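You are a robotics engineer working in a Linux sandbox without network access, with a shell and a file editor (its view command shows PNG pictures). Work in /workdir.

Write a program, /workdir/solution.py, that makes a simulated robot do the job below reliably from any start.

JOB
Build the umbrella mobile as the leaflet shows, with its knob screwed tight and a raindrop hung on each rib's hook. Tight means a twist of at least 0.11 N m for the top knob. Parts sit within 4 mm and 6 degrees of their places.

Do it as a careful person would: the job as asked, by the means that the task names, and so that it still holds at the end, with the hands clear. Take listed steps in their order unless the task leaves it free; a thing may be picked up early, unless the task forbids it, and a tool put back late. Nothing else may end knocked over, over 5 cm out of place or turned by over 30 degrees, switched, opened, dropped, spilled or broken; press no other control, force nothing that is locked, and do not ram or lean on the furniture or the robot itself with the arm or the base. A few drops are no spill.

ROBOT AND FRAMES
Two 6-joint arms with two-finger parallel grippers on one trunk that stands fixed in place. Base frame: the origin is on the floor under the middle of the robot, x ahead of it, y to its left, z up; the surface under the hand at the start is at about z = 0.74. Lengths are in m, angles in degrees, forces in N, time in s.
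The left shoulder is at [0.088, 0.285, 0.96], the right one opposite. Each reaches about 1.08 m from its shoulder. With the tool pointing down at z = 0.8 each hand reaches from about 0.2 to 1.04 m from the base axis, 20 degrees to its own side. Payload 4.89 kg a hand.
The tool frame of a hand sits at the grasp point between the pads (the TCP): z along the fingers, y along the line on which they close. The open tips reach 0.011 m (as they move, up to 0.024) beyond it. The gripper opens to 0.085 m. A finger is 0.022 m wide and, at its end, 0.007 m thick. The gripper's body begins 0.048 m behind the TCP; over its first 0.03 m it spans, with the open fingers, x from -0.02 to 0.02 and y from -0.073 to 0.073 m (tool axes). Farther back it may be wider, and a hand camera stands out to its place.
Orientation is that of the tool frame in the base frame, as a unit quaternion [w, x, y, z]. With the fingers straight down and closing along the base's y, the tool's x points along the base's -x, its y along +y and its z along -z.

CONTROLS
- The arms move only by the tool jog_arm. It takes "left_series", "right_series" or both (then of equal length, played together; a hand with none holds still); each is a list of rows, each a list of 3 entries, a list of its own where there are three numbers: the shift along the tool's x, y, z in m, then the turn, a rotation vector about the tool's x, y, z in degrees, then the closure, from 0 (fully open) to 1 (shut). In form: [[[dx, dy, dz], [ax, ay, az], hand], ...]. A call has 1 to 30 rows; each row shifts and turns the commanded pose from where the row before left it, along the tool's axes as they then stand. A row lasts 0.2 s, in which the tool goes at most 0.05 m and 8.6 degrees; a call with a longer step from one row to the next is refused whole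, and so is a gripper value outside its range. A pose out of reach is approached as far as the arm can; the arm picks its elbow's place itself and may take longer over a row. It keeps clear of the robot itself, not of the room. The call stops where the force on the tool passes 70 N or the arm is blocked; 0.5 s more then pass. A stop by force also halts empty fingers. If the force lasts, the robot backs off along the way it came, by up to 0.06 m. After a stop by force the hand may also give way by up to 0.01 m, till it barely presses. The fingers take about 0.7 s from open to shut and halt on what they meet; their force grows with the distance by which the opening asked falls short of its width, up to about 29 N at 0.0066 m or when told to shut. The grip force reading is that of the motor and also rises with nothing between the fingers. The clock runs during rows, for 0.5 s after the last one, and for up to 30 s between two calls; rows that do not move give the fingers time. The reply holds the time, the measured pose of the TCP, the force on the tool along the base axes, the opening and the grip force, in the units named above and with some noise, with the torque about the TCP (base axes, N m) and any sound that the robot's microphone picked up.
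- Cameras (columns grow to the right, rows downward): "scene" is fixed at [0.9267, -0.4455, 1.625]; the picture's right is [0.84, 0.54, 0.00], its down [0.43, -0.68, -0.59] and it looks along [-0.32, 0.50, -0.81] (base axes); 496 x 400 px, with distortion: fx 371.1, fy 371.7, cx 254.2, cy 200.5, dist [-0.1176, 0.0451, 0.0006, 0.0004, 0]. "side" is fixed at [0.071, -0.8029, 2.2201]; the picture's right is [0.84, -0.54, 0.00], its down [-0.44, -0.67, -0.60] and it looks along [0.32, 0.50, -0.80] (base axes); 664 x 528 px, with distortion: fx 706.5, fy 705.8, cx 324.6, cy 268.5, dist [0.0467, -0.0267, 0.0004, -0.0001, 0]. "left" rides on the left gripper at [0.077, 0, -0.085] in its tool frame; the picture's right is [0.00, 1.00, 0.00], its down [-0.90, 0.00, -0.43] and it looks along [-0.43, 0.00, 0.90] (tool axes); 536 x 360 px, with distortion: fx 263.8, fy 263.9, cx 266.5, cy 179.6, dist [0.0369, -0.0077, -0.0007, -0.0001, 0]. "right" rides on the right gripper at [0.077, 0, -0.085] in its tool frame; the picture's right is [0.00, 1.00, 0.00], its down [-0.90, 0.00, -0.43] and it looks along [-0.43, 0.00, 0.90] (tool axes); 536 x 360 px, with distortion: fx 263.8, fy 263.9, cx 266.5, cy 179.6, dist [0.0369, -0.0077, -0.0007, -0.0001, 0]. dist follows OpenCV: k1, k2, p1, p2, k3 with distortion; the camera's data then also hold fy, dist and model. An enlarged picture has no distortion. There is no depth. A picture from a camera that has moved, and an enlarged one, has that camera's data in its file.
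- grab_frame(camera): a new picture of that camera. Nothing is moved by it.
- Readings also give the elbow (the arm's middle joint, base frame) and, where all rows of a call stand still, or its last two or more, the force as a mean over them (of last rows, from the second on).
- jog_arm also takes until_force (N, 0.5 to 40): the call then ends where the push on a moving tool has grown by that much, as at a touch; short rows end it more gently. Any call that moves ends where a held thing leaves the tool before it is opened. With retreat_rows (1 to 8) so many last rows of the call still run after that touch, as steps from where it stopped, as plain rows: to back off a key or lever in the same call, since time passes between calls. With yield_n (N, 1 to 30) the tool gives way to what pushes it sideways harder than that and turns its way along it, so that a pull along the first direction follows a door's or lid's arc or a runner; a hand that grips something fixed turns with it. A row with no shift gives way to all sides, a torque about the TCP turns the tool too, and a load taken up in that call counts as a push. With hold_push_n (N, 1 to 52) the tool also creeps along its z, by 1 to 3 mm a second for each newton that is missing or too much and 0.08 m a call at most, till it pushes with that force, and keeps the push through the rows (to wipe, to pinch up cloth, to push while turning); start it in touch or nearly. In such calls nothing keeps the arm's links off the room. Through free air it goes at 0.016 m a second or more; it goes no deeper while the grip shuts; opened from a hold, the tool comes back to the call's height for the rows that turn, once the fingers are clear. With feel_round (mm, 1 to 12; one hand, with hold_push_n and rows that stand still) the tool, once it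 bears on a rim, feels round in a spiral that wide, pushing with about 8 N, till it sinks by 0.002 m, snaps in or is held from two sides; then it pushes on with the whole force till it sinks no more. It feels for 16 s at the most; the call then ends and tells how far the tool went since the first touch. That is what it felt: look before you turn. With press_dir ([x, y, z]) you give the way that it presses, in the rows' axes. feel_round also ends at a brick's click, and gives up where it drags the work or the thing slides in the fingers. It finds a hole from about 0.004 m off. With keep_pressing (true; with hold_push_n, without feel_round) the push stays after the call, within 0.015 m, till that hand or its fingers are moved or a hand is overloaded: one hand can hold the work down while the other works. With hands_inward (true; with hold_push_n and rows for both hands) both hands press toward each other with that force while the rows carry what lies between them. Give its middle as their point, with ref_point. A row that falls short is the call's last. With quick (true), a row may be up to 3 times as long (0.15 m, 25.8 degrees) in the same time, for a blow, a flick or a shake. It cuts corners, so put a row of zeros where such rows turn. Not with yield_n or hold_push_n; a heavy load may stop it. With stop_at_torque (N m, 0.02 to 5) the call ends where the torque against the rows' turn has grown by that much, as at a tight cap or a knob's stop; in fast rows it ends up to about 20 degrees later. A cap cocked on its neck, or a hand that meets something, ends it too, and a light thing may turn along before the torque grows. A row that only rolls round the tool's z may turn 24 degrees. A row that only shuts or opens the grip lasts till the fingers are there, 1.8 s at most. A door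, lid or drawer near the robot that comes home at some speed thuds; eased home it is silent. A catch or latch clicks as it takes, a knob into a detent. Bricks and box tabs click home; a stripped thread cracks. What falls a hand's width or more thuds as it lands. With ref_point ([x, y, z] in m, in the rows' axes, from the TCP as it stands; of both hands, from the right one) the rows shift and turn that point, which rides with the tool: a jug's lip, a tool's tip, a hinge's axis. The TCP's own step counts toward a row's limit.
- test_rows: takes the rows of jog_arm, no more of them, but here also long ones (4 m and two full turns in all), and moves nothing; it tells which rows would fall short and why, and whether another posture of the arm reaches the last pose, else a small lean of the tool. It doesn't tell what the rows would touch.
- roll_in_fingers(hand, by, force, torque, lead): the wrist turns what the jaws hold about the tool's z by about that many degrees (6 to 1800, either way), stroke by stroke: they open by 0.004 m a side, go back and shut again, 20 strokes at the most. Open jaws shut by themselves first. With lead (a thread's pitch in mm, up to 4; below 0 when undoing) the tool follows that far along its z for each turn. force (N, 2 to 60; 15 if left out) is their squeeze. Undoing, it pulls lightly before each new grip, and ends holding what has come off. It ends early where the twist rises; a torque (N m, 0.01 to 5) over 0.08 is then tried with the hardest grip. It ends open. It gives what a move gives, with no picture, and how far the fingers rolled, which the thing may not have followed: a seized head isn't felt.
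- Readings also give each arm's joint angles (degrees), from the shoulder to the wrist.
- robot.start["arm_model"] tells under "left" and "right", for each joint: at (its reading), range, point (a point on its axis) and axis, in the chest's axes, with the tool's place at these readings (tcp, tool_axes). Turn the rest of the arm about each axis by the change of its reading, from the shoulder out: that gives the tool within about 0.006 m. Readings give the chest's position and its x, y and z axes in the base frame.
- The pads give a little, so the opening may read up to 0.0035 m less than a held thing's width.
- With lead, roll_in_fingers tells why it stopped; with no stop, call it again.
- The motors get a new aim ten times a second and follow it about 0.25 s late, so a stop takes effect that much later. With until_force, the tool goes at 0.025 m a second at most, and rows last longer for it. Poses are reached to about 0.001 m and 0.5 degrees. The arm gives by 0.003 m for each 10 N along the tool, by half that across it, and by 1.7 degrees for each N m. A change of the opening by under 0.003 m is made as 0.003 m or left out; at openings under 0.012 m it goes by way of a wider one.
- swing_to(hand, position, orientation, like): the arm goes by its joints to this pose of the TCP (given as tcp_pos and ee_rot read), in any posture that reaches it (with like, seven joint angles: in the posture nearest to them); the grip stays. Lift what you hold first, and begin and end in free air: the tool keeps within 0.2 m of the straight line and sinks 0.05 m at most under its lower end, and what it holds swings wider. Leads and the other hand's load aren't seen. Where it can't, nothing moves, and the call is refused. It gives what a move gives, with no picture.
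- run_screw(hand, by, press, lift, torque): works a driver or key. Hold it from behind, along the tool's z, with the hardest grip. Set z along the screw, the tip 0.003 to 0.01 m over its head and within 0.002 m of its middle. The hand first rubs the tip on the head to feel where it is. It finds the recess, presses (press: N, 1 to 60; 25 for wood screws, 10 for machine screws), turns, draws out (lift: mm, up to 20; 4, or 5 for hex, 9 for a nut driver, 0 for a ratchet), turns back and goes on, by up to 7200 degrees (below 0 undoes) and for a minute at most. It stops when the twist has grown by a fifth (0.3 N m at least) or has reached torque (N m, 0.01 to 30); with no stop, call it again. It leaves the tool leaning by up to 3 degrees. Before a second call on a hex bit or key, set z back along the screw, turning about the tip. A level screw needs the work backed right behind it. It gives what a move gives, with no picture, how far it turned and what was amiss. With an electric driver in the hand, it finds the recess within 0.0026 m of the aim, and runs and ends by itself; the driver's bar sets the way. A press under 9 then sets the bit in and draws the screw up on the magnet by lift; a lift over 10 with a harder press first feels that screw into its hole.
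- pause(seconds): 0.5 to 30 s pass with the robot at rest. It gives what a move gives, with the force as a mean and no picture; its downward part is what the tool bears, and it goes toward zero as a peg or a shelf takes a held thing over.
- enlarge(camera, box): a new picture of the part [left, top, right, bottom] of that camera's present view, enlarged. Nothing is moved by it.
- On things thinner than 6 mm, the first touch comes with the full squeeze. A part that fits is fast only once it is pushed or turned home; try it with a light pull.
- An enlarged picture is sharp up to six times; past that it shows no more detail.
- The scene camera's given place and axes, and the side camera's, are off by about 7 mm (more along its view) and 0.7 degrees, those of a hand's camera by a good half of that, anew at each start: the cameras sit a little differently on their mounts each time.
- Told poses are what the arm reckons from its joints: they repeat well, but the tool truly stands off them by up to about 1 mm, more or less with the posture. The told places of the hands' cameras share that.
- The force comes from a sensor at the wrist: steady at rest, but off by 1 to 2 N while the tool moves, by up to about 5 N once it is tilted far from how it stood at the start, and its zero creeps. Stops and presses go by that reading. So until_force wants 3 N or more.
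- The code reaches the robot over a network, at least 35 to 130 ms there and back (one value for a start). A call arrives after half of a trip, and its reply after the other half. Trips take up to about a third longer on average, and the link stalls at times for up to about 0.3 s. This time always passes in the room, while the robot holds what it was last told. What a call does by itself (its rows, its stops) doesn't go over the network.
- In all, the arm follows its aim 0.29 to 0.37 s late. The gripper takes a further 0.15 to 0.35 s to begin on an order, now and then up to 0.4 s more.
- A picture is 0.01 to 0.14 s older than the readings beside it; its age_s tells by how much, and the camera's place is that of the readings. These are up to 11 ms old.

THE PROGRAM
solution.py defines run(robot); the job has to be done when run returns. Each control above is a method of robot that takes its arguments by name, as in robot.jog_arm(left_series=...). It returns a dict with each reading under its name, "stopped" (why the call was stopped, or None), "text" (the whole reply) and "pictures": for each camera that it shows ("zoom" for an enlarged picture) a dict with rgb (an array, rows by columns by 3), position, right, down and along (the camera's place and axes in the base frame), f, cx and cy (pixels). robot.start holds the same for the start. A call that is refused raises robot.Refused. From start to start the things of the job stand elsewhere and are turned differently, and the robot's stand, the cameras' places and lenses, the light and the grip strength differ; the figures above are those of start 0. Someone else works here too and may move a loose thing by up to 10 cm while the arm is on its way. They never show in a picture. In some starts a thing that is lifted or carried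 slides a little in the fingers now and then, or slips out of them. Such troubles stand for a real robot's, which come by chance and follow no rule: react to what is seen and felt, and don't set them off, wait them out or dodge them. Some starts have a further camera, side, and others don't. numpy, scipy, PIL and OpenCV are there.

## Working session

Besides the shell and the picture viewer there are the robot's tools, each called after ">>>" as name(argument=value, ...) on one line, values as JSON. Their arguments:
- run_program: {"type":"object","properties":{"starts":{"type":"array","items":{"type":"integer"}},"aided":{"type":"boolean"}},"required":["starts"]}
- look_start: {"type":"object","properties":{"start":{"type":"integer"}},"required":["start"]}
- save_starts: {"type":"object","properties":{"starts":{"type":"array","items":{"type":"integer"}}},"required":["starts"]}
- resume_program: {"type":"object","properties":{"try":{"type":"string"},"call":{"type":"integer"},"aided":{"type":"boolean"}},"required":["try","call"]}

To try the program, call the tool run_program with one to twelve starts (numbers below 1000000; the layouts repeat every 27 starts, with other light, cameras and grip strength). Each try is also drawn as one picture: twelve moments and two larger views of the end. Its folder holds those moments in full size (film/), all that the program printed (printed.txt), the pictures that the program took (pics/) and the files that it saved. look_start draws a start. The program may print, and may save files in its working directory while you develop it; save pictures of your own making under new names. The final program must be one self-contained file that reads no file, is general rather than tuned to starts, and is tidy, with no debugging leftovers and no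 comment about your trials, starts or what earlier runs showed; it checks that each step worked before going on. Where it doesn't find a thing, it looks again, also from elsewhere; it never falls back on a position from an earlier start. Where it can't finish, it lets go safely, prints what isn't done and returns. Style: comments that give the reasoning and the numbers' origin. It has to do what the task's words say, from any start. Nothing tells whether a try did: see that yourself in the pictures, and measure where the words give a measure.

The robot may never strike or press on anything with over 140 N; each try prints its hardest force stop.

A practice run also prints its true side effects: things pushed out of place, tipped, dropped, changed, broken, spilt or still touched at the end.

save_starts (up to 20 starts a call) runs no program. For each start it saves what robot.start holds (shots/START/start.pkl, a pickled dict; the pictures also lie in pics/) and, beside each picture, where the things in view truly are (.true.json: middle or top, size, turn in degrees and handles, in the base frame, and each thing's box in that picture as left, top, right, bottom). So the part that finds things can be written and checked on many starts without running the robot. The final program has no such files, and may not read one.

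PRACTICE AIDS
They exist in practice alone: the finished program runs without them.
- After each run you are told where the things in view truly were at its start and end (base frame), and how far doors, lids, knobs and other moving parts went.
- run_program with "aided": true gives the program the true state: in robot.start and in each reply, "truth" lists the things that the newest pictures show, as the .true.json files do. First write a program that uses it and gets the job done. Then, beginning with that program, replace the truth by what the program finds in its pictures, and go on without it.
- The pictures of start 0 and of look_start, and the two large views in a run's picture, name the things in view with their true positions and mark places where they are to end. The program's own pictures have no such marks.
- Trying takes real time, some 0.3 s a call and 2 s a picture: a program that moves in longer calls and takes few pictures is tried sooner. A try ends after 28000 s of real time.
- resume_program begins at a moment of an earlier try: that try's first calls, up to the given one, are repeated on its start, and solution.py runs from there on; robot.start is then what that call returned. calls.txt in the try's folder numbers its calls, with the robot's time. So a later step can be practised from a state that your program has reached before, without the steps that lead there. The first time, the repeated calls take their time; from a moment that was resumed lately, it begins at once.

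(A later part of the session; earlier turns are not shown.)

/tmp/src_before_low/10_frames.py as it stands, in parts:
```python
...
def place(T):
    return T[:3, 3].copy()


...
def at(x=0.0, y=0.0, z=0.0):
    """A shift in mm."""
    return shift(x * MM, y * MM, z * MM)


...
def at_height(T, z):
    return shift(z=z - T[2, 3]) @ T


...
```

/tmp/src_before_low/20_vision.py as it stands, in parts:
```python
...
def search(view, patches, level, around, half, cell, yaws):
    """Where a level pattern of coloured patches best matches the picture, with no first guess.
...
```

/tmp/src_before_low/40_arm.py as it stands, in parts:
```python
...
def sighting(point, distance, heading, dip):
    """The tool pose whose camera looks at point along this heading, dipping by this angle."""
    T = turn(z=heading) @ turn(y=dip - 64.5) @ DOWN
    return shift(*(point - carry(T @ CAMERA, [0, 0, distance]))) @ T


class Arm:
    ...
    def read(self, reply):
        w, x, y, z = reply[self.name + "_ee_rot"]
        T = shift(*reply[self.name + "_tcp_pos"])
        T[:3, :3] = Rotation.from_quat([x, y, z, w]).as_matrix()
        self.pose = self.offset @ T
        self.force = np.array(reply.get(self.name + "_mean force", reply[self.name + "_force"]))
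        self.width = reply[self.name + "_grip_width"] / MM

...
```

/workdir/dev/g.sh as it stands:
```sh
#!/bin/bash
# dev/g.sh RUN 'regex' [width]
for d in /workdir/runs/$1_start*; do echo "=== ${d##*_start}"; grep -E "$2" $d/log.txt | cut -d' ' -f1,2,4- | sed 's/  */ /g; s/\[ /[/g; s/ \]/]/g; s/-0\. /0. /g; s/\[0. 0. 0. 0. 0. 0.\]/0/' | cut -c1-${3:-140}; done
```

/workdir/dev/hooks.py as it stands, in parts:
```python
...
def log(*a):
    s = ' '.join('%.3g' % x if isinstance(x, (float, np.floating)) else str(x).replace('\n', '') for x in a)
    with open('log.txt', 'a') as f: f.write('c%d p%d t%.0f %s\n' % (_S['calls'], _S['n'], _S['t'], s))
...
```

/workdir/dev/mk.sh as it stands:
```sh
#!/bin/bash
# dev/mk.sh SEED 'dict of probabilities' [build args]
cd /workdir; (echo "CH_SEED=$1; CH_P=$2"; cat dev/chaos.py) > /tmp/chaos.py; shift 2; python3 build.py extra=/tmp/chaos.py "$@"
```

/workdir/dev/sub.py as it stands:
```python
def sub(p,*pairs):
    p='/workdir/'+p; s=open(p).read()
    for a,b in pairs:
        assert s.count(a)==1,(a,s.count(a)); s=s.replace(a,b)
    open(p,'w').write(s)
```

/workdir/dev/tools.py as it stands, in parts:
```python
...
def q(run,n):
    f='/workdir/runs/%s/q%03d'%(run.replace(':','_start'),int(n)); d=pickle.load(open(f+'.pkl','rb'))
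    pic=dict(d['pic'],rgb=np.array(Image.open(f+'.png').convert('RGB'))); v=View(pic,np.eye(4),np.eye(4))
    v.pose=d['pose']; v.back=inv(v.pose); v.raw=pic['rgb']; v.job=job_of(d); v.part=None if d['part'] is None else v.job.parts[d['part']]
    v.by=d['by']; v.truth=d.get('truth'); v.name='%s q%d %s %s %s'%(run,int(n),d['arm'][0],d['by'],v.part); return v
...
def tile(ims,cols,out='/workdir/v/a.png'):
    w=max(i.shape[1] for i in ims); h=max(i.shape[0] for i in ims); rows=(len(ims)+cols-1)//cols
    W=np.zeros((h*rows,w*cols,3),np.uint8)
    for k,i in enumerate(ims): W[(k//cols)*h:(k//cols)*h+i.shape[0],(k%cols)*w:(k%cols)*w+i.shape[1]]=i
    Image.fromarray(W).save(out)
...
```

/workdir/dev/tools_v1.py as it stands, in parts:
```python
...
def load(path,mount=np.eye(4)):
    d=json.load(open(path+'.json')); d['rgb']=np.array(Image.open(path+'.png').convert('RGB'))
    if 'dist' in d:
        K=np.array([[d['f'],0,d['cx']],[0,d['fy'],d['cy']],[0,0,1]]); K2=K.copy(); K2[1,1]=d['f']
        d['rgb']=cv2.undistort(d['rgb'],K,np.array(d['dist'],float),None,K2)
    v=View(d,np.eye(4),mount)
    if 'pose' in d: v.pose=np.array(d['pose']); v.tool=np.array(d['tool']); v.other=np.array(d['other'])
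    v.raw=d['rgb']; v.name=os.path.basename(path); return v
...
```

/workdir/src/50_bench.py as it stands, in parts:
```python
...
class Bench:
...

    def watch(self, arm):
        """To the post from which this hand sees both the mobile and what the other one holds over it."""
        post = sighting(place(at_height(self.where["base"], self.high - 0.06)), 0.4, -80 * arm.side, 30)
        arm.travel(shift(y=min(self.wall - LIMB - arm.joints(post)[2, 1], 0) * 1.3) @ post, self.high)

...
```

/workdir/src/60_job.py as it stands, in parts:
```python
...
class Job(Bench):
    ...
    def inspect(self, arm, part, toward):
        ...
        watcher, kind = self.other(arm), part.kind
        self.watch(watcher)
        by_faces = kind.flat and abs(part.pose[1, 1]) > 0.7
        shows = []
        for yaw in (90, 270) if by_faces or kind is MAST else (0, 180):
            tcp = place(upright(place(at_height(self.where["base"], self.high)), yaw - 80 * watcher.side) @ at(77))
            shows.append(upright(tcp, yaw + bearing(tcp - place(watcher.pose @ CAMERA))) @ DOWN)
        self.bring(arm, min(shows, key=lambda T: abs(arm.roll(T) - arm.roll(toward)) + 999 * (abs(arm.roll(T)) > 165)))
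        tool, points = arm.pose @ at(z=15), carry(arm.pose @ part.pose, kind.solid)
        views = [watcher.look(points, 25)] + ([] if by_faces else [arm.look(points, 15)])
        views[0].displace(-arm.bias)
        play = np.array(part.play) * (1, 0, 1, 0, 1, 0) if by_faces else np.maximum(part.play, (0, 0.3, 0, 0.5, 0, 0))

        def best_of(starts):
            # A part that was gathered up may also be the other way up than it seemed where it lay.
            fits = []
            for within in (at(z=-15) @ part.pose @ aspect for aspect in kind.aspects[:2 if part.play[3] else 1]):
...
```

>>> run_program(starts=[162,139,142,143])

```text
start 162: the program ran to its end; ended at 255 s after 132 calls; force stops 0; side effects: none; picture: runs/026_start162/film.png
truly, at the start (base frame, m): puddle base middle [0.659, 0.022, 0.758], turned -18.0 degrees; plywood duck middle [0.6, -0.352, 0.772], turned -54.0 degrees; plywood duck middle [0.637, -0.326, 0.772], turned -54.0 degrees; plywood splash middle [0.674, -0.299, 0.772], turned -54.0 degrees; plywood splash middle [0.712, -0.272, 0.772], turned -54.0 degrees; mobile mast middle [0.653, -0.149, 0.849], turned -54.0 degrees; slotted hub middle [0.541, -0.246, 0.772], turned -54.0 degrees; umbrella rib middle [0.634, 0.234, 0.782], turned -92.0 degrees; hanging raindrop middle [0.639, 0.349, 0.781], turned -92.0 degrees; umbrella rib middle [0.67, 0.233, 0.782], turned -92.0 degrees; hanging raindrop middle [0.675, 0.348, 0.781], turned -92.0 degrees; umbrella rib middle [0.706, 0.231, 0.782], turned -92.0 degrees; hanging raindrop middle [0.711, 0.346, 0.781], turned -92.0 degrees; umbrella rib middle [0.742, 0.23, 0.782], turned -92.0 degrees; hanging raindrop middle [0.747, 0.345, 0.781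], turned -92.0 degrees; umbrella rib middle [0.778, 0.228, 0.782], turned -92.0 degrees
truly, at the end (base frame, m): puddle base middle [0.659, 0.022, 0.758], turned -18.0 degrees; plywood duck middle [0.683, -0.033, 0.774], turned -18.0 degrees; plywood duck middle [0.593, -0.004, 0.774], turned -18.0 degrees; plywood splash middle [0.712, 0.037, 0.774], turned -18.0 degrees; plywood splash middle [0.613, 0.069, 0.774], turned 162.0 degrees; mobile mast middle [0.654, -0.148, 0.849], turned -54.0 degrees; slotted hub middle [0.542, -0.246, 0.772], turned -54.0 degrees; umbrella rib middle [0.634, 0.234, 0.782], turned -92.0 degrees; hanging raindrop middle [0.639, 0.349, 0.781], turned -92.0 degrees; umbrella rib middle [0.67, 0.233, 0.782], turned -92.0 degrees; hanging raindrop middle [0.675, 0.348, 0.781], turned -92.0 degrees; umbrella rib middle [0.706, 0.231, 0.782], turned -92.0 degrees; hanging raindrop middle [0.711, 0.346, 0.781], turned -92.0 degrees; umbrella rib middle [0.742, 0.23, 0.782], turned -92.0 degrees; hanging raindrop middle [0.747, 0.345, 0.781], turned -92.0 degrees; umbrella rib middle [0.778, 0.228, 0.782], turned -92.0 degrees

start 139: the program ran to its end; ended at 303 s after 157 calls; force stops 0; side effects: none; picture: runs/026_start139/film.png
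truly, at the start (base frame, m): puddle base middle [0.597, -0.006, 0.758], turned 111.0 degrees; plywood duck middle [0.586, -0.397, 0.772], turned -56.0 degrees; plywood duck middle [0.624, -0.371, 0.772], turned -56.0 degrees; plywood splash middle [0.662, -0.346, 0.772], turned -56.0 degrees; plywood splash middle [0.701, -0.32, 0.772], turned -56.0 degrees; mobile mast middle [0.647, -0.195, 0.849], turned -56.0 degrees; slotted hub middle [0.531, -0.289, 0.772], turned -56.0 degrees; umbrella rib middle [0.566, 0.257, 0.782], turned -92.0 degrees; hanging raindrop middle [0.57, 0.372, 0.781], turned -92.0 degrees; umbrella rib middle [0.602, 0.256, 0.782], turned -92.0 degrees; hanging raindrop middle [0.606, 0.371, 0.781], turned -92.0 degrees; umbrella rib middle [0.638, 0.254, 0.782], turned -92.0 degrees; hanging raindrop middle [0.642, 0.369, 0.781], turned -92.0 degrees; umbrella rib middle [0.674, 0.253, 0.782], turned -92.0 degrees; hanging raindrop middle [0.678, 0.368, 0.781], turned -92.0 degrees; umbrella rib middle [0.71, 0.252, 0.782], turned -92.0 degrees
truly, at the end (base frame, m): puddle base middle [0.597, -0.006, 0.758], turned 112.0 degrees; plywood duck middle [0.625, 0.049, 0.774], turned 111.0 degrees; plywood duck middle [0.659, -0.039, 0.774], turned 111.0 degrees; plywood splash middle [0.552, 0.026, 0.774], turned 111.0 degrees; plywood splash middle [0.59, -0.071, 0.774], turned 112.0 degrees; mobile mast middle [0.647, -0.195, 0.849], turned -56.0 degrees; slotted hub middle [0.531, -0.289, 0.772], turned -56.0 degrees; umbrella rib middle [0.566, 0.257, 0.782], turned -92.0 degrees; hanging raindrop middle [0.57, 0.372, 0.781], turned -92.0 degrees; umbrella rib middle [0.602, 0.256, 0.782], turned -92.0 degrees; hanging raindrop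 middle [0.606, 0.371, 0.781], turned -92.0 degrees; umbrella rib middle [0.638, 0.254, 0.782], turned -92.0 degrees; hanging raindrop middle [0.642, 0.369, 0.781], turned -92.0 degrees; umbrella rib middle [0.674, 0.253, 0.782], turned -92.0 degrees; hanging raindrop middle [0.678, 0.368, 0.781], turned -92.0 degrees; umbrella rib middle [0.71, 0.252, 0.782], turned -92.0 degrees

start 142: the program ran to its end; ended at 383 s after 185 calls; force stops 0; side effects: none; picture: runs/026_start142/film.png
truly, at the start (base frame, m): puddle base middle [0.735, -0.023, 0.758], turned 178.0 degrees; plywood duck middle [0.634, -0.336, 0.772], turned -76.0 degrees; plywood duck middle [0.678, -0.325, 0.772], turned -76.0 degrees; plywood splash middle [0.723, -0.313, 0.772], turned -76.0 degrees; plywood splash middle [0.768, -0.302, 0.772], turned -76.0 degrees; mobile mast middle [0.759, -0.166, 0.849], turned -76.0 degrees; slotted hub middle [0.618, -0.215, 0.772], turned -76.0 degrees; umbrella rib middle [0.569, 0.276, 0.782], turned -117.0 degrees; hanging raindrop middle [0.621, 0.378, 0.781], turned -117.0 degrees; umbrella rib middle [0.601, 0.259, 0.782], turned -117.0 degrees; hanging raindrop middle [0.653, 0.362, 0.781], turned -117.0 degrees; umbrella rib middle [0.633, 0.243, 0.782], turned -117.0 degrees; hanging raindrop middle [0.685, 0.346, 0.781], turned -117.0 degrees; umbrella rib middle [0.666, 0.227, 0.782], turned -117.0 degrees; hanging raindrop middle [0.717, 0.33, 0.781], turned -117.0 degrees; umbrella rib middle [0.698, 0.211, 0.782], turned -117.0 degrees
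truly, at the end (base frame, m): puddle base middle [0.664, -0.003, 0.758], turned 177.0 degrees; plywood duck middle [0.625, 0.044, 0.774], turned 177.0 degrees; plywood duck middle [0.719, 0.04, 0.774], turned 177.0 degrees; plywood splash middle [0.616, -0.031, 0.774], turned -3.0 degrees; plywood splash middle [0.72, -0.036, 0.774], turned 177.0 degrees; mobile mast middle [0.758, -0.168, 0.849], turned -77.0 degrees; slotted hub middle [0.617, -0.215, 0.772], turned -77.0 degrees; umbrella rib middle [0.569, 0.276, 0.782], turned -117.0 degrees; hanging raindrop middle [0.621, 0.378, 0.781], turned -117.0 degrees; umbrella rib middle [0.601, 0.259, 0.782], turned -117.0 degrees; hanging raindrop middle [0.653, 0.362, 0.781], turned -117.0 degrees; umbrella rib middle [0.633, 0.243, 0.782], turned -117.0 degrees; hanging raindrop middle [0.685, 0.346, 0.781], turned -117.0 degrees; umbrella rib middle [0.666, 0.227, 0.782], turned -117.0 degrees; hanging raindrop middle [0.717, 0.33, 0.781], turned -117.0 degrees; umbrella rib middle [0.698, 0.211, 0.782], turned -117.0 degrees
Trouble: the base was not where it had been.

start 143: the program ran to its end; ended at 267 s after 133 calls; force stops 0; side effects: none; picture: runs/026_start143/film.png
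truly, at the start (base frame, m): puddle base middle [0.764, 0.067, 0.758], turned 177.0 degrees; plywood duck middle [0.756, -0.214, 0.772], turned -112.0 degrees; plywood duck middle [0.799, -0.231, 0.772], turned -112.0 degrees; plywood splash middle [0.842, -0.248, 0.772], turned -112.0 degrees; plywood splash middle [0.885, -0.264, 0.772], turned -112.0 degrees; mobile mast middle [0.957, -0.149, 0.849], turned -112.0 degrees; slotted hub middle [0.814, -0.107, 0.772], turned -112.0 degrees; umbrella rib middle [0.674, 0.267, 0.782], turned -60.0 degrees; hanging raindrop middle [0.616, 0.366, 0.781], turned -60.0 degrees; umbrella rib middle [0.705, 0.285, 0.782], turned -60.0 degrees; hanging raindrop middle [0.647, 0.385, 0.781], turned -60.0 degrees; umbrella rib middle [0.736, 0.303, 0.782], turned -60.0 degrees; hanging raindrop middle [0.678, 0.403, 0.781], turned -60.0 degrees; umbrella rib middle [0.767, 0.321, 0.782], turned -60.0 degrees; hanging raindrop middle [0.709, 0.421, 0.781], turned -60.0 degrees; umbrella rib middle [0.798, 0.339, 0.782], turned -60.0 degrees
truly, at the end (base frame, m): puddle base middle [0.666, 0.005, 0.758], turned 177.0 degrees; plywood duck middle [0.628, 0.052, 0.774], turned 176.0 degrees; plywood duck middle [0.722, 0.047, 0.774], turned 176.0 degrees; plywood splash middle [0.618, -0.023, 0.774], turned 176.0 degrees; plywood splash middle [0.722, -0.029, 0.774], turned 177.0 degrees; mobile mast middle [0.956, -0.149, 0.849], turned -112.0 degrees; slotted hub middle [0.813, -0.107, 0.772], turned -112.0 degrees; umbrella rib middle [0.674, 0.267, 0.782], turned -60.0 degrees; hanging raindrop middle [0.616, 0.366, 0.781], turned -60.0 degrees; umbrella rib middle [0.705, 0.285, 0.782], turned -60.0 degrees;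 hanging raindrop middle [0.647, 0.385, 0.781], turned -60.0 degrees; umbrella rib middle [0.736, 0.303, 0.782], turned -60.0 degrees; hanging raindrop middle [0.678, 0.403, 0.781], turned -60.0 degrees; umbrella rib middle [0.767, 0.321, 0.782], turned -60.0 degrees; hanging raindrop middle [0.709, 0.421, 0.781], turned -60.0 degrees; umbrella rib middle [0.798, 0.339, 0.782], turned -60.0 degrees
```

```bash
cd /workdir; dev/g.sh 026 'bring|inspect|pad|felt|TROUBLE' 130 | grep -v "bring low 1" | cut -d' ' -f2- | head -90; python3 - <<'E'
exec(open('/workdir/dev/tools.py').read())
ims=[]
for s in (162,139,142,143):
    for f in sorted(glob.glob('runs/026_start%d/q*.pkl'%s)):
        if pickle.load(open(f,'rb'))['by']=='inspect':
            v=q('026:%d'%s,f[-7:-4]); ims.append(cv2.resize(v.raw[::-1,::-1],None,fx=.7,fy=.7))
tile(ims,4)
E
```

```text
139
p18 bring low 2
p19 pad [1.36 0. -1.08 0. 0. 0.] [[0.38]]
p19 inspect duck 1 [0.4 0. 1.15 0. 0.23 0.] [0.55]
p20 felt duck 1 6 0 True [-0.81 0.27 8.15] [-0.8 0. 0.2]
p20 felt duck 1 6 (1.1, 0, 0, 0, 0, 0) True [0.14 0.63 -1.15] [0.1 0.5 2.1]
p22 bring low 2
p23 pad [-0.08 0. -0.27 0. 0. -0.] [[0.36]]
p23 inspect duck 2 [0.42 0. 1.12 0. -0.15 -0.] [0.56]
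p24 felt duck 2 6 0 True [0.06 0.27 7.68] [-0.3 0.8 0.2]
p24 felt duck 2 6 (1.1, 0, 0, 0, 0, 0) True [-1.75 -0.55 10.09] [-0.2 0.8 0.8]
p24 felt duck 2 6 (-1.1, 0, 0, 0, 0, 0) True [0.78 0.25 -1.22] [-1.1 0.7 1.2]
p26 bring low 2
p27 pad [-0.18 0. -0.74 0. 0. -0.] [[0.28]]
p27 inspect splash 1 [0.48 0. 2.11 0. 0.19 -0.] [0.63]
p28 felt splash 1 6 0 True [0.2 0.38 -2.11] [-1.5 1. 1.3]
p30 bring low 2
p31 pad [0.06 0. -0.98 0. 0. -0.] [[0.25]]
p31 inspect splash 2 [-0.13 0. 2.72 0. -0.6 0.] [0.54]
p32 felt splash 2 6 0 True [0.01 0.29 8.38] [-0.9 0.7 1.1]
p32 felt splash 2 6 (1.1, 0, 0, 0, 0, 0) True [1.12 0.2 8.28] [-0.3 1.4 1.2]
p32 felt splash 2 6 (-1.1, 0, 0, 0, 0, 0) True [-0.92 -0.93 5.79] [-1.2 1.6 0.7]
p32 felt splash 2 6 (0, 1.1, 0, 0, 0, 0) True [0.02 -0.97 -3.12] [-0.3 0.8 0.8]
142
p15 TROUBLE the base was not where it had been
p34 bring low 2
p35 pad [0.62 0. -1.95 0. 0. -0.] [[0.37]]
p35 inspect duck 1 [0. 0. 0.76 0. -0.19 -0.] [0.56]
p36 felt duck 1 6 0 True [-0.76 -0.43 -1.16] [1.1 -0.2 1.4]
p38 bring low 2
p39 pad [-0.38 0. 0.02 0. 0. 0.] [[0.36]]
p39 inspect duck 2 [-0.32 0. 1.43 0. -0.09 -0.] [0.57]
p40 felt duck 2 6 0 True [-1.03 -0.71 -1.23] [1.6 -0.3 0.9]
p42 bring low 2
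p43 pad [0.15 0. -0.75 0. 0. 0.] [[0.29]]
p43 inspect splash 1 [-0.28 0. 2.08 0. -0.18 -0.] [0.57]
p44 felt splash 1 6 0 True [-0.51 -0.26 -2.08] [0.9 -0.7 1.5]
p46 bring low 2
p47 pad [0.08 0. -0.05 0. 0. 0.] [[0.28]]
p47 inspect splash 2 [-0.51 0. 2.1 0. 0.08 0.] [0.58]
p48 felt splash 2 6 0 True [-0.68 -0.47 -2.2] [1.5 -0.7 1.2]
143
p20 pad [0.36 0. -1.78 0. 0. -0.] [[0.38]]
p20 inspect duck 1 [-1.41 0. 0.91 0. 0.43 -0.] [0.54]
p21 felt duck 1 6 0 True [-0.74 0.72 1.3] [0.1 0.7 1.4]
p24 pad [0.07 0. -0.4 0. 0. 0.] [[0.37]]
p24 inspect duck 2 [-1.45 0. 1.17 0. 0.1 0.] [0.55]
p25 felt duck 2 6 0 True [-0.21 0.59 -0.97] [-0.2 0.1 1.2]
p28 pad [-0.21 0. -0.56 0. 0. -0.] [[0.43]]
p28 inspect splash 1 [-1.38 0. 1.92 0. 0. 0.] [0.64]
p29 felt splash 1 6 0 True [-0.15 0.13 -2.42] [0.3 0.2 1.6]
p32 pad [0.05 0. 0.14 0. 0. -0.] [[0.43]]
p32 inspect splash 2 [-1.3 0. 2.25 0. -0.02 -0.] [0.67]
p33 felt splash 2 6 0 True [-0.84 0.51 -2.15] [-1. 0.1 1.4]
162
p18 bring low 2
p19 pad [0.34 0. -0.11 0. 0. -0.] [[0.36]]
p19 inspect duck 1 [0.17 0. 0.89 0. -0.33 -0.] [0.52]
p20 felt duck 1 6 0 True [0.06 0.77 10.31] [-0.3 0.7 1.5]
p20 felt duck 1 6 (1.1, 0, 0, 0, 0, 0) True [-0.65 -0.05 8.31] [-1.1 0.2 -0.1]
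p20 felt duck 1 6 (-1.1, 0, 0, 0, 0, 0) True [0.65 -0.39 -0.8] [0.5 -0.2 1.2]
p22 bring low 2
p23 pad [0.18 0. -0.03 0. 0. 0.] [[0.36]]
p23 inspect duck 2 [0.25 0. 0.9 0. -0.13 -0.] [0.52]
p24 felt duck 2 6 0 True [0.42 -0.44 -0.9] [-0.1 -0.5 1.2]
p26 bring low 2
p27 pad [-0.1 0. -0.96 0. 0. 0.] [[0.26]]
p27 inspect splash 1 [0.1 0. 1.79 0. -0.11 0.] [0.63]
p28 felt splash 1 6 0 True [0.3 -0.21 -2.09] [-0.7 -0.3 1.2]
p30 bring low 2
p31 pad [0.01 0. 0.26 0. 0. -0.] [[0.27]]
p31 inspect splash 2 [-0.1 0. 1.84 0. 0.2 -0.] [0.61]
p32 felt splash 2 6 0 True [0. -0.16 -1.84] [0.1 0.1 1.6]
```

View /workdir/v/a.png

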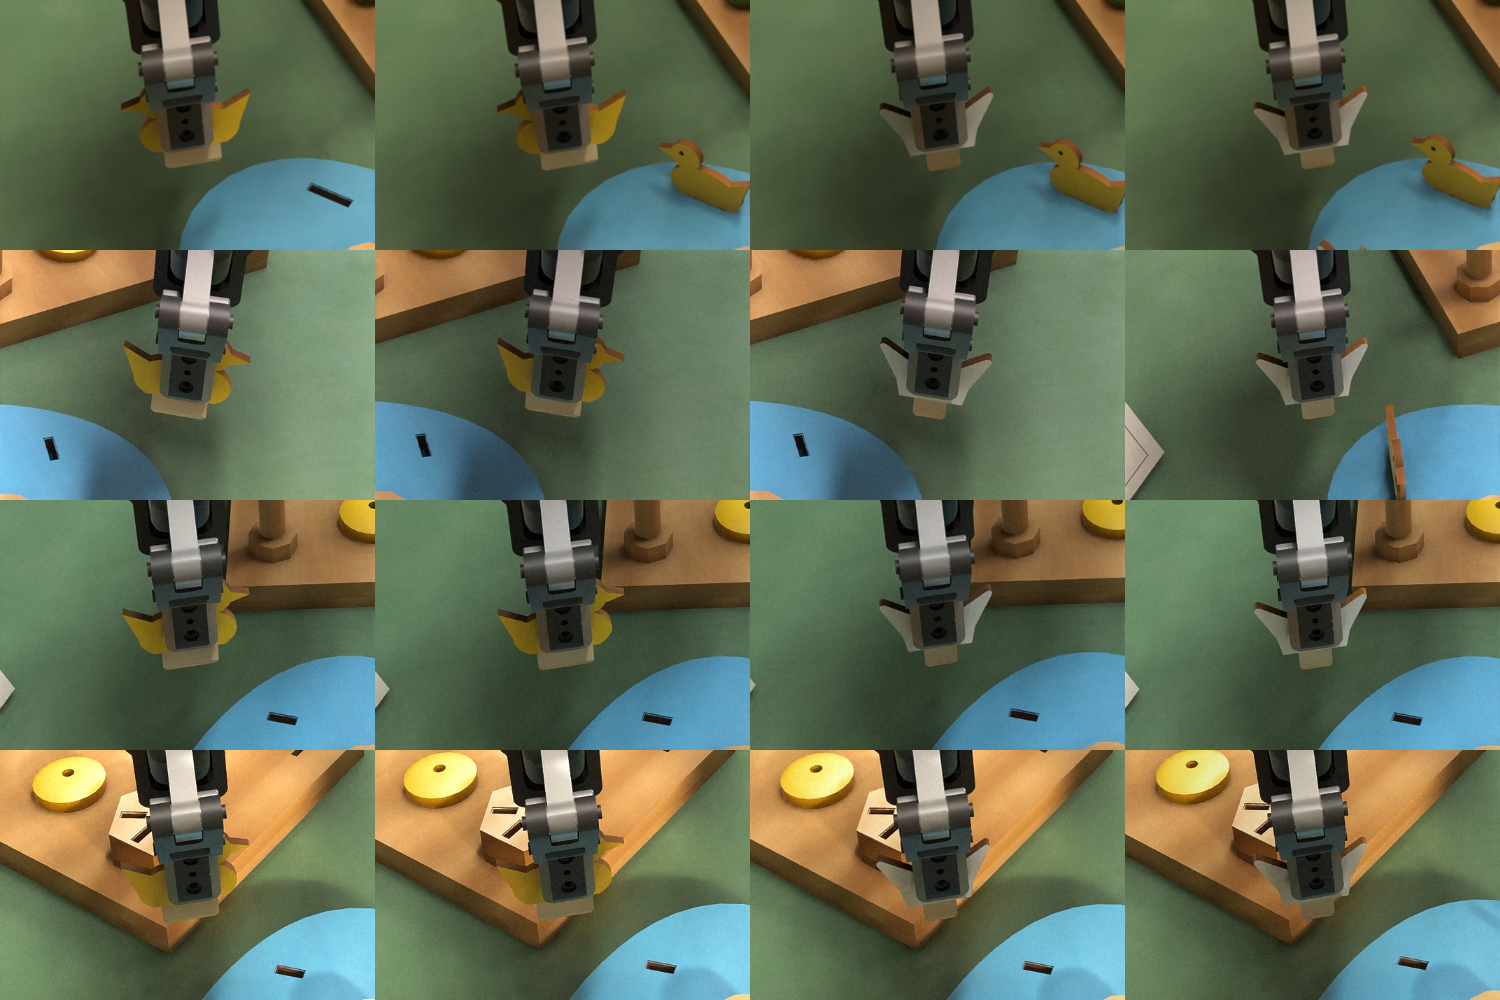

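```bash
cd /workdir; cat > dev/first.py <<'E'
import glob,re,sys,collections
for run in sys.argv[1:]:
    c=collections.defaultdict(list)
    for f in sorted(glob.glob('runs/%s_*/log.txt'%run)):
        for l in open(f):
            m=re.search(r'felt (\w+)( \d)? 6 (0|\[0\. 0\. 0\. 0\. 0\. 0\.\]) (True|False) \[(.*?)\]',l)
            if m: c[m.group(1)].append(float(m.group(5).split()[2]))
    print(run,{k:'%d/%d'%(sum(x>4 for x in v),len(v)) for k,v in c.items()})
E
python3 dev/first.py 017 018 019 020 021 022 023 025 026; dev/g.sh 026 'follow base|calib' 150 | cut -d' ' -f2- | head -40
```

```text
017 {'duck': '2/12', 'splash': '2/12', 'mast': '22/25', 'hub': '1/5', 'rib': '0/30', 'cap': '0/5', 'knob': '5/5'}
018 {'duck': '1/16', 'splash': '2/16', 'mast': '0/8', 'hub': '0/8'}
019 {'duck': '7/16', 'splash': '2/16', 'mast': '0/8', 'hub': '0/8', 'rib': '8/50', 'cap': '0/6', 'knob': '5/6'}
020 {'duck': '0/6', 'splash': '0/6', 'mast': '2/3', 'hub': '1/3'}
021 {'duck': '6/13', 'splash': '3/12', 'mast': '2/8', 'hub': '0/6', 'rib': '0/36', 'cap': '0/6', 'knob': '4/4'}
022 {}
023 {'duck': '7/12', 'splash': '8/11', 'mast': '0/5', 'hub': '0/5', 'rib': '0/30', 'cap': '0/5', 'knob': '3/5'}
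025 {'duck': '0/2', 'splash': '0/1'}
026 {'duck': '3/8', 'splash': '1/8'}
139
p9 calibrate left -0.8 [0.9 -0.4 -6.78 -0.56 -0.02 -0.22 -0.05 -2.42 0.07 0.35] [0.77 0.77 0.82 0.77 0.82 0.77]
p15 calibrate right -0.2 [1.11 0.52 -0.78 -0.28 -0.05 -0.15 0.57 -0.43 0.04 0.01] [0.74 0.77 0.8 0.82 0.86 0.96]
p20 follow base [0.15 0.46 -0.04 0. 0. -0.13] [[0.49]]
p24 follow base [0.2 -0.24 0.07 0. 0. 0.08] [[0.5]]
p28 follow base [-0.44 0.12 0.22 0. 0. -0.01] [[0.49]]
p32 follow base [-0.14 -0.61 0.26 0. 0. 0.02] [[0.54]]
142
p4 follow base [1.04 -0.24 0.49 -0.08 -0.24 0.03] [[0.68]]
p10 calibrate left -0.8 [4.06 -3.33 -0.42 0.18 0.08 -0.09 4.65 -1.21 0.13 0.11] [0.83 0.76 0.82 0.78 0.8 0.95]
p19 follow base [-1.02 -0.57 -0.83 -0.08 -0.31 0.06] [[0.71]]
p25 calibrate left -0.4 [4.13 -3.42 -0.62 0.15 0.08 -0.1 -0.49 0.22 0.06 0.07] [0.84 0.76 0.79 0.81 0.8 0.96]
p31 calibrate right -0.0998 [3.25 1.37 -4.34 -0.56 -0.46 0.15 0.39 -0.36 0.05 0.07] [0.71 0.74 0.72 0.77 0.81 0.94]
p36 follow base [0. -0.18 0.16 0. 0. 0.06] [[0.49]]
p40 follow base [0.27 0.17 0.09 0. 0. 0.21] [[0.58]]
p44 follow base [-0.25 -0.22 0.01 0. 0. -0.19] [[0.53]]
p48 follow base [0.06 0.15 -0.04 0. 0. 0.06] [[0.51]]
143
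p4 follow base [1.64 0.4 3.24 -0.1 0.03 -0.06] [[0.69]]
p10 calibrate left -0.4 [1.85 0.04 3.49 0.43 -0.1 0.02 -0.46 0.66 0.05 -0.07] [0.88 0.81 0.82 0.81 0.8 0.96]
p16 calibrate right 0.4 [0.87 4.63 -0.53 0.01 0.1 -0.42 -0.68 1.19 0.05 -0.08] [0.83 0.78 0.82 0.79 0.79 0.95]
p21 follow base [0.11 0.21 -0.32 0. 0. -0.04] [[0.57]]
p25 follow base [-0.12 -0.27 -0.15 0. 0. -0.18] [[0.58]]
p29 follow base [-0.11 -0.2 -0.18 0. 0. 0.07] [[0.55]]
p33 follow base [0. 0.14 -0.16 0. 0. 0.09] [[0.5]]
162
p9 calibrate left -0.3 [-1.1 -1.82 0.65 -0.5 -0.04 0.21 2.67 -0.64 0. -0.2] [0.76 0.73 0.74 0.76 0.8 0.95]
p15 calibrate right -0.6 [-1.25 -3.16 -2.57 -0.3 -0.25 -0.39 0.25 0.1 0.09 0.03] [0.78 0.79 0.8 0.8 0.79 0.83]
p20 follow base [0.22 0.01 -0.39 0. 0. -0.07] [[0.63]]
p24 follow base [-0.03 0. -0.29 0. 0. 0.01] [[0.58]]
p28 follow base [-0.03 -0.14 -0.22 0. 0. 0.04] [[0.49]]
p32 follow base [-0.06 -0.02 -0.17 0. 0. 0.21] [[0.54]]
```

```bash
cd /workdir; cat > /tmp/off.py <<'E'
import glob,re,sys,collections
for f in sorted(glob.glob('runs/02[1-6]_*/log.txt')+glob.glob('runs/019_*/log.txt')):
    seq=collections.OrderedDict()
    for l in open(f):
        m=re.search(r'felt (duck|splash) (\d) 6 (0|\(.*?\)|\[.*?\]) (True|False) \[(.*?)\]',l)
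        if m:
            v=[float(x) for x in m.group(5).split()]
            seq.setdefault(m.group(1)[0]+m.group(2),[]).append('%s%.0f'%('|' if m.group(3)=='0' or m.group(3)[0]=='[' else '',v[2]))
    if seq: print(f[5:-8],' ',{k:' '.join(v) for k,v in seq.items()})
E
python3 /tmp/off.py
```

```text
019_start36   {'d1': '|9 0', 'd2': '|8 0', 's1': '|-0', 's2': '|0'}
019_start38   {'d1': '|0', 'd2': '|12 10 0', 's1': '|8 11 0', 's2': '|0'}
019_start39   {'d1': '|10 0', 'd2': '|0', 's1': '|0', 's2': '|0'}
019_start40   {'d1': '|12 10 11 12 0', 'd2': '|0', 's1': '|-0', 's2': '|-0'}
019_start54   {'d1': '|0', 'd2': '|0', 's1': '|-0', 's2': '|0'}
019_start55   {'d1': '|9 11 0', 'd2': '|12 10 0', 's1': '|-0', 's2': '|0'}
019_start57   {'d1': '|0', 'd2': '|0', 's1': '|-0', 's2': '|0'}
019_start58   {'d1': '|-0', 'd2': '|0', 's1': '|0', 's2': '|11 -0'}
021_start81   {'d1': '|8 9 0', 'd2': '|0', 's1': '|0', 's2': '|-0'}
021_start82   {'d1': '|9 9 0', 'd2': '|6 7 14 6 7 |0', 's1': '|9 10 0', 's2': '|0'}
021_start84   {'d1': '|0', 'd2': '|12 0', 's1': '|0', 's2': '|0'}
021_start86   {'d1': '|-0', 'd2': '|12 0', 's1': '|-0', 's2': '|-0'}
021_start88   {'d1': '|0', 'd2': '|9 0', 's1': '|8 8 -0', 's2': '|8 0'}
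021_start90   {'d1': '|0', 'd2': '|0', 's1': '|0', 's2': '|-0'}
023_start109   {'d1': '|9 11 0', 'd2': '|1', 's1': '|12 11 0', 's2': '|10 0'}
023_start112   {'d1': '|-0', 'd2': '|0', 's2': '|0'}
023_start114   {'d1': '|9 0', 'd2': '|9 1', 's1': '|9 -0', 's2': '|9 0'}
023_start116   {'d1': '|9 0', 'd2': '|9 1', 's1': '|12 0', 's2': '|9 0'}
023_start118   {'d1': '|0', 'd2': '|-0', 's1': '|-0', 's2': '|-0'}
023_start121   {'d1': '|8 12 9 12 0', 'd2': '|9 0', 's1': '|8 9 0', 's2': '|9 -0'}
025_start135   {'d1': '|0', 'd2': '|0', 's2': '|0'}
026_start139   {'d1': '|8 -1', 'd2': '|8 10 -1', 's1': '|-2', 's2': '|8 8 6 -3'}
026_start142   {'d1': '|-1', 'd2': '|-1', 's1': '|-2', 's2': '|-2'}
026_start143   {'d1': '|1', 'd2': '|-1', 's1': '|-2', 's2': '|-2'}
026_start162   {'d1': '|10 8 -1', 'd2': '|-1', 's1': '|-2', 's2': '|-2'}
```

```bash
cd /workdir; python3 - <<'E'
exec(open('dev/sub.py').read())
sub('src/50_bench.py',
('''    def watch(self, arm):
        """To the post from which this hand sees both the mobile and what the other one holds over it."""
        post = sighting(place(at_height(self.where["base"], self.high - 0.06)), 0.4, -80 * arm.side, 30)
''','''    def watch(self, arm, height=None):
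        """To the post from which this hand sees both the mobile and what the other one holds over it, at this height."""
        post = sighting(place(at_height(self.where["base"], (height or self.high) - 0.06)), 0.4, -80 * arm.side, 30)
'''))
sub('src/60_job.py',
("""        tool, points = arm.pose @ at(z=15)""","""        self.watch(watcher, arm.aim[2, 3])
        tool, points = arm.pose @ at(z=15)"""))
E
dev/mk.sh 5 "dict(duck=0.3,splash=0.3,mast=0.5,hub=0.6)" stop="rib 1"
```

```text
2078 lines
```

>>> run_program(starts=[137,138,140,145,146,147])

```text
start 137: the program ran to its end; ended at 578 s after 269 calls; force stops 0; side effects: none; picture: runs/027_start137/film.png
truly, at the start (base frame, m): puddle base middle [0.715, -0.019, 0.758], turned -10.0 degrees; plywood duck middle [0.654, -0.343, 0.772], turned -94.0 degrees; plywood duck middle [0.699, -0.346, 0.772], turned -94.0 degrees; plywood splash middle [0.745, -0.349, 0.772], turned -94.0 degrees; plywood splash middle [0.791, -0.352, 0.772], turned -94.0 degrees; mobile mast middle [0.825, -0.221, 0.849], turned -94.0 degrees; slotted hub middle [0.677, -0.224, 0.772], turned -94.0 degrees; umbrella rib middle [0.573, 0.19, 0.782], turned -63.0 degrees; hanging raindrop middle [0.521, 0.293, 0.781], turned -63.0 degrees; umbrella rib middle [0.605, 0.206, 0.782], turned -63.0 degrees; hanging raindrop middle [0.553, 0.309, 0.781], turned -63.0 degrees; umbrella rib middle [0.637, 0.223, 0.782], turned -63.0 degrees; hanging raindrop middle [0.585, 0.325, 0.781], turned -63.0 degrees; umbrella rib middle [0.669, 0.239, 0.782], turned -63.0 degrees; hanging raindrop middle [0.617, 0.341, 0.781], turned -63.0 degrees; umbrella rib middle [0.701, 0.255, 0.782], turned -63.0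 degrees
truly, at the end (base frame, m): puddle base middle [0.684, 0.003, 0.758], turned -10.0 degrees; plywood duck middle [0.715, -0.05, 0.774], turned -11.0 degrees; plywood duck middle [0.623, -0.033, 0.774], turned -11.0 degrees; plywood splash middle [0.734, 0.024, 0.774], turned -10.0 degrees; plywood splash middle [0.632, 0.042, 0.774], turned 170.0 degrees; mobile mast middle [0.677, 0.0, 0.853], turned -10.0 degrees; slotted hub middle [0.677, 0.0, 0.89], turned -70.0 degrees; umbrella rib middle [0.573, 0.19, 0.782], turned -63.0 degrees; hanging raindrop middle [0.521, 0.293, 0.781], turned -63.0 degrees; umbrella rib middle [0.605, 0.206, 0.782], turned -63.0 degrees; hanging raindrop middle [0.553, 0.309, 0.781], turned -63.0 degrees; umbrella rib middle [0.637, 0.223, 0.782], turned -63.0 degrees; hanging raindrop middle [0.585, 0.325, 0.781], turned -63.0 degrees; umbrella rib middle [0.669, 0.239, 0.782], turned -63.0 degrees; hanging raindrop middle [0.617, 0.341, 0.781], turned -63.0 degrees; umbrella rib middle [0.701, 0.255, 0.782], turned -63.0 degrees

start 138: the program ran to its end; ended at 581 s after 260 calls; force stops 0; side effects: none; picture: runs/027_start138/film.png
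truly, at the start (base frame, m): puddle base middle [0.454, 0.01, 0.758], turned -28.0 degrees; plywood duck middle [0.485, -0.328, 0.772], turned -100.0 degrees; plywood duck middle [0.53, -0.336, 0.772], turned -100.0 degrees; plywood splash middle [0.575, -0.343, 0.772], turned -100.0 degrees; plywood splash middle [0.621, -0.351, 0.772], turned -100.0 degrees; mobile mast middle [0.667, -0.223, 0.849], turned -100.0 degrees; slotted hub middle [0.519, -0.212, 0.772], turned -100.0 degrees; umbrella rib middle [0.521, 0.233, 0.782], turned -92.0 degrees; hanging raindrop middle [0.524, 0.348, 0.781], turned -92.0 degrees; umbrella rib middle [0.557, 0.232, 0.782], turned -92.0 degrees; hanging raindrop middle [0.56, 0.347, 0.781], turned -92.0 degrees; umbrella rib middle [0.592, 0.231, 0.782], turned -92.0 degrees; hanging raindrop middle [0.596, 0.346, 0.781], turned -92.0 degrees; umbrella rib middle [0.628, 0.23, 0.782], turned -92.0 degrees; hanging raindrop middle [0.632, 0.345, 0.781], turned -92.0 degrees; umbrella rib middle [0.664, 0.228, 0.782], turned -92.0 degrees
truly, at the end (base frame, m): puddle base middle [0.454, 0.01, 0.758], turned -28.0 degrees; plywood duck middle [0.468, -0.048, 0.774], turned -28.0 degrees; plywood duck middle [0.384, -0.005, 0.774], turned -28.0 degrees; plywood splash middle [0.508, 0.016, 0.774], turned 152.0 degrees; plywood splash middle [0.416, 0.064, 0.774], turned 152.0 degrees; mobile mast middle [0.446, 0.01, 0.853], turned -28.0 degrees; slotted hub middle [0.446, 0.01, 0.89], turned -28.0 degrees; umbrella rib middle [0.521, 0.233, 0.782], turned -92.0 degrees; hanging raindrop middle [0.524, 0.348, 0.781], turned -92.0 degrees; umbrella rib middle [0.557, 0.232, 0.782], turned -92.0 degrees; hanging raindrop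 middle [0.56, 0.347, 0.781], turned -92.0 degrees; umbrella rib middle [0.592, 0.231, 0.782], turned -92.0 degrees; hanging raindrop middle [0.596, 0.346, 0.781], turned -92.0 degrees; umbrella rib middle [0.628, 0.23, 0.782], turned -92.0 degrees; hanging raindrop middle [0.632, 0.345, 0.781], turned -92.0 degrees; umbrella rib middle [0.664, 0.228, 0.782], turned -92.0 degrees

start 140: the program ran to its end; ended at 696 s after 305 calls; force stops 0; side effects: none; picture: runs/027_start140/film.png
truly, at the start (base frame, m): puddle base middle [0.566, -0.037, 0.758], turned 10.0 degrees; plywood duck middle [0.676, -0.32, 0.772], turned -108.0 degrees; plywood duck middle [0.72, -0.334, 0.772], turned -108.0 degrees; plywood splash middle [0.764, -0.348, 0.772], turned -108.0 degrees; plywood splash middle [0.808, -0.362, 0.772], turned -108.0 degrees; mobile mast middle [0.871, -0.241, 0.849], turned -108.0 degrees; slotted hub middle [0.726, -0.21, 0.772], turned -108.0 degrees; umbrella rib middle [0.553, 0.224, 0.782], turned -85.0 degrees; hanging raindrop middle [0.543, 0.339, 0.781], turned -85.0 degrees; umbrella rib middle [0.589, 0.227, 0.782], turned -85.0 degrees; hanging raindrop middle [0.579, 0.342, 0.781], turned -85.0 degrees; umbrella rib middle [0.625, 0.231, 0.782], turned -85.0 degrees; hanging raindrop middle [0.615, 0.345, 0.781], turned -85.0 degrees; umbrella rib middle [0.661, 0.234, 0.782], turned -85.0 degrees; hanging raindrop middle [0.651, 0.348, 0.781], turned -85.0 degrees; umbrella rib middle [0.697, 0.237, 0.782], turned -85.0 degrees
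truly, at the end (base frame, m): puddle base middle [0.566, -0.037, 0.758], turned 10.0 degrees; plywood duck middle [0.614, -0.075, 0.774], turned 10.0 degrees; plywood duck middle [0.521, -0.092, 0.774], turned 10.0 degrees; plywood splash middle [0.606, 0.0, 0.774], turned -169.0 degrees; plywood splash middle [0.503, -0.018, 0.774], turned -170.0 degrees; mobile mast middle [0.561, -0.042, 0.853], turned -50.0 degrees; slotted hub middle [0.561, -0.042, 0.89], turned -110.0 degrees; umbrella rib middle [0.553, 0.224, 0.782], turned -85.0 degrees; hanging raindrop middle [0.543, 0.339, 0.781], turned -85.0 degrees; umbrella rib middle [0.589, 0.227, 0.782], turned -85.0 degrees; hanging raindrop middle [0.579, 0.342, 0.781], turned -85.0 degrees; umbrella rib middle [0.625, 0.231, 0.782], turned -85.0 degrees; hanging raindrop middle [0.615, 0.345, 0.781], turned -85.0 degrees; umbrella rib middle [0.661, 0.234, 0.782], turned -85.0 degrees; hanging raindrop middle [0.651, 0.348, 0.781], turned -85.0 degrees; umbrella rib middle [0.697, 0.237, 0.782], turned -85.0 degrees
Trouble: the duck 1 has slipped out of the fingers.

start 145: the program ran to its end; ended at 691 s after 310 calls; force stops 0; side effects: none; picture: runs/027_start145/film.png
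truly, at the start (base frame, m): puddle base middle [0.64, 0.046, 0.758], turned -45.0 degrees; plywood duck middle [0.615, -0.269, 0.772], turned -92.0 degrees; plywood duck middle [0.661, -0.271, 0.772], turned -92.0 degrees; plywood splash middle [0.707, -0.272, 0.772], turned -92.0 degrees; plywood splash middle [0.753, -0.274, 0.772], turned -92.0 degrees; mobile mast middle [0.782, -0.141, 0.849], turned -92.0 degrees; slotted hub middle [0.634, -0.149, 0.772], turned -92.0 degrees; umbrella rib middle [0.747, 0.299, 0.782], turned -93.0 degrees; hanging raindrop middle [0.754, 0.413, 0.781], turned -93.0 degrees; umbrella rib middle [0.783, 0.297, 0.782], turned -93.0 degrees; hanging raindrop middle [0.79, 0.411, 0.781], turned -93.0 degrees; umbrella rib middle [0.819, 0.294, 0.782], turned -93.0 degrees; hanging raindrop middle [0.825, 0.409, 0.781], turned -93.0 degrees; umbrella rib middle [0.855, 0.292, 0.782], turned -93.0 degrees; hanging raindrop middle [0.861, 0.407, 0.781], turned -93.0 degrees; umbrella rib middle [0.891, 0.29, 0.782], turned -93.0 degrees
truly, at the end (base frame, m): puddle base middle [0.64, 0.046, 0.758], turned -45.0 degrees; plywood duck middle [0.635, -0.014, 0.774], turned -45.0 degrees; plywood duck middle [0.569, 0.052, 0.774], turned -46.0 degrees; plywood splash middle [0.693, 0.035, 0.774], turned 134.0 degrees; plywood splash middle [0.62, 0.109, 0.774], turned 135.0 degrees; mobile mast middle [0.632, 0.048, 0.853], turned -45.0 degrees; slotted hub middle [0.632, 0.048, 0.89], turned -45.0 degrees; umbrella rib middle [0.747, 0.299, 0.782], turned -93.0 degrees; hanging raindrop middle [0.754, 0.413, 0.781], turned -93.0 degrees; umbrella rib middle [0.783, 0.297, 0.782], turned -93.0 degrees; hanging raindrop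 middle [0.79, 0.411, 0.781], turned -93.0 degrees; umbrella rib middle [0.819, 0.294, 0.782], turned -93.0 degrees; hanging raindrop middle [0.825, 0.409, 0.781], turned -93.0 degrees; umbrella rib middle [0.855, 0.292, 0.782], turned -93.0 degrees; hanging raindrop middle [0.861, 0.407, 0.781], turned -93.0 degrees; umbrella rib middle [0.891, 0.29, 0.782], turned -93.0 degrees

start 146: the program ran to its end; ended at 749 s after 315 calls; force stops 0; side effects: none; picture: runs/027_start146/film.png
truly, at the start (base frame, m): puddle base middle [0.617, -0.001, 0.758], turned 115.0 degrees; plywood duck middle [0.672, -0.37, 0.772], turned -76.0 degrees; plywood duck middle [0.717, -0.359, 0.772], turned -76.0 degrees; plywood splash middle [0.761, -0.348, 0.772], turned -76.0 degrees; plywood splash middle [0.806, -0.337, 0.772], turned -76.0 degrees; mobile mast middle [0.798, -0.201, 0.849], turned -76.0 degrees; slotted hub middle [0.657, -0.25, 0.772], turned -76.0 degrees; umbrella rib middle [0.574, 0.228, 0.782], turned -91.0 degrees; hanging raindrop middle [0.576, 0.343, 0.781], turned -91.0 degrees; umbrella rib middle [0.61, 0.227, 0.782], turned -91.0 degrees; hanging raindrop middle [0.612, 0.342, 0.781], turned -91.0 degrees; umbrella rib middle [0.646, 0.227, 0.782], turned -91.0 degrees; hanging raindrop middle [0.648, 0.342, 0.781], turned -91.0 degrees; umbrella rib middle [0.682, 0.226, 0.782], turned -91.0 degrees; hanging raindrop middle [0.684, 0.341, 0.781], turned -91.0 degrees; umbrella rib middle [0.718, 0.225, 0.782], turned -91.0 degrees
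truly, at the end (base frame, m): puddle base middle [0.617, -0.001, 0.758], turned 115.0 degrees; plywood duck middle [0.641, 0.054, 0.774], turned 115.0 degrees; plywood duck middle [0.681, -0.031, 0.774], turned 115.0 degrees; plywood splash middle [0.57, 0.026, 0.774], turned 116.0 degrees; plywood splash middle [0.615, -0.067, 0.774], turned 116.0 degrees; mobile mast middle [0.623, -0.006, 0.853], turned 55.0 degrees; slotted hub middle [0.623, -0.006, 0.89], turned -5.0 degrees; umbrella rib middle [0.574, 0.228, 0.782], turned -91.0 degrees; hanging raindrop middle [0.576, 0.343, 0.781], turned -91.0 degrees; umbrella rib middle [0.61, 0.227, 0.782], turned -91.0 degrees; hanging raindrop middle [0.612, 0.342, 0.781], turned -91.0 degrees; umbrella rib middle [0.646, 0.227, 0.782], turned -91.0 degrees; hanging raindrop middle [0.648, 0.342, 0.781], turned -91.0 degrees; umbrella rib middle [0.682, 0.226, 0.782], turned -91.0 degrees; hanging raindrop middle [0.684, 0.341, 0.781], turned -91.0 degrees; umbrella rib middle [0.718, 0.225, 0.782], turned -91.0 degrees

start 147: the program ran to its end; ended at 636 s after 304 calls; force stops 0; side effects: none; picture: runs/027_start147/film.png
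truly, at the start (base frame, m): puddle base middle [0.782, 0.027, 0.758], turned -165.0 degrees; plywood duck middle [0.61, -0.269, 0.772], turned -102.0 degrees; plywood duck middle [0.655, -0.279, 0.772], turned -102.0 degrees; plywood splash middle [0.7, -0.289, 0.772], turned -102.0 degrees; plywood splash middle [0.745, -0.299, 0.772], turned -102.0 degrees; mobile mast middle [0.798, -0.173, 0.849], turned -102.0 degrees; slotted hub middle [0.65, -0.155, 0.772], turned -102.0 degrees; umbrella rib middle [0.734, 0.287, 0.782], turned -102.0 degrees; hanging raindrop middle [0.758, 0.4, 0.781], turned -102.0 degrees; umbrella rib middle [0.769, 0.28, 0.782], turned -102.0 degrees; hanging raindrop middle [0.793, 0.392, 0.781], turned -102.0 degrees; umbrella rib middle [0.804, 0.272, 0.782], turned -102.0 degrees; hanging raindrop middle [0.828, 0.385, 0.781], turned -102.0 degrees; umbrella rib middle [0.84, 0.265, 0.782], turned -102.0 degrees; hanging raindrop middle [0.864, 0.377, 0.781], turned -102.0 degrees; umbrella rib middle [0.875, 0.257, 0.782], turned -102.0 degrees
truly, at the end (base frame, m): puddle base middle [0.661, 0.004, 0.758], turned -164.0 degrees; plywood duck middle [0.61, 0.037, 0.774], turned -165.0 degrees; plywood duck middle [0.7, 0.063, 0.774], turned -164.0 degrees; plywood splash middle [0.625, -0.037, 0.774], turned -164.0 degrees; plywood splash middle [0.725, -0.009, 0.774], turned -164.0 degrees; mobile mast middle [0.666, 0.009, 0.853], turned -44.0 degrees; slotted hub middle [0.666, 0.009, 0.89], turned -44.0 degrees; umbrella rib middle [0.734, 0.287, 0.782], turned -102.0 degrees; hanging raindrop middle [0.758, 0.4, 0.781], turned -102.0 degrees; umbrella rib middle [0.769, 0.28, 0.782], turned -102.0 degrees; hanging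 raindrop middle [0.793, 0.392, 0.781], turned -102.0 degrees; umbrella rib middle [0.804, 0.272, 0.782], turned -102.0 degrees; hanging raindrop middle [0.828, 0.385, 0.781], turned -102.0 degrees; umbrella rib middle [0.84, 0.265, 0.782], turned -102.0 degrees; hanging raindrop middle [0.864, 0.377, 0.781], turned -102.0 degrees; umbrella rib middle [0.875, 0.257, 0.782], turned -102.0 degrees
```

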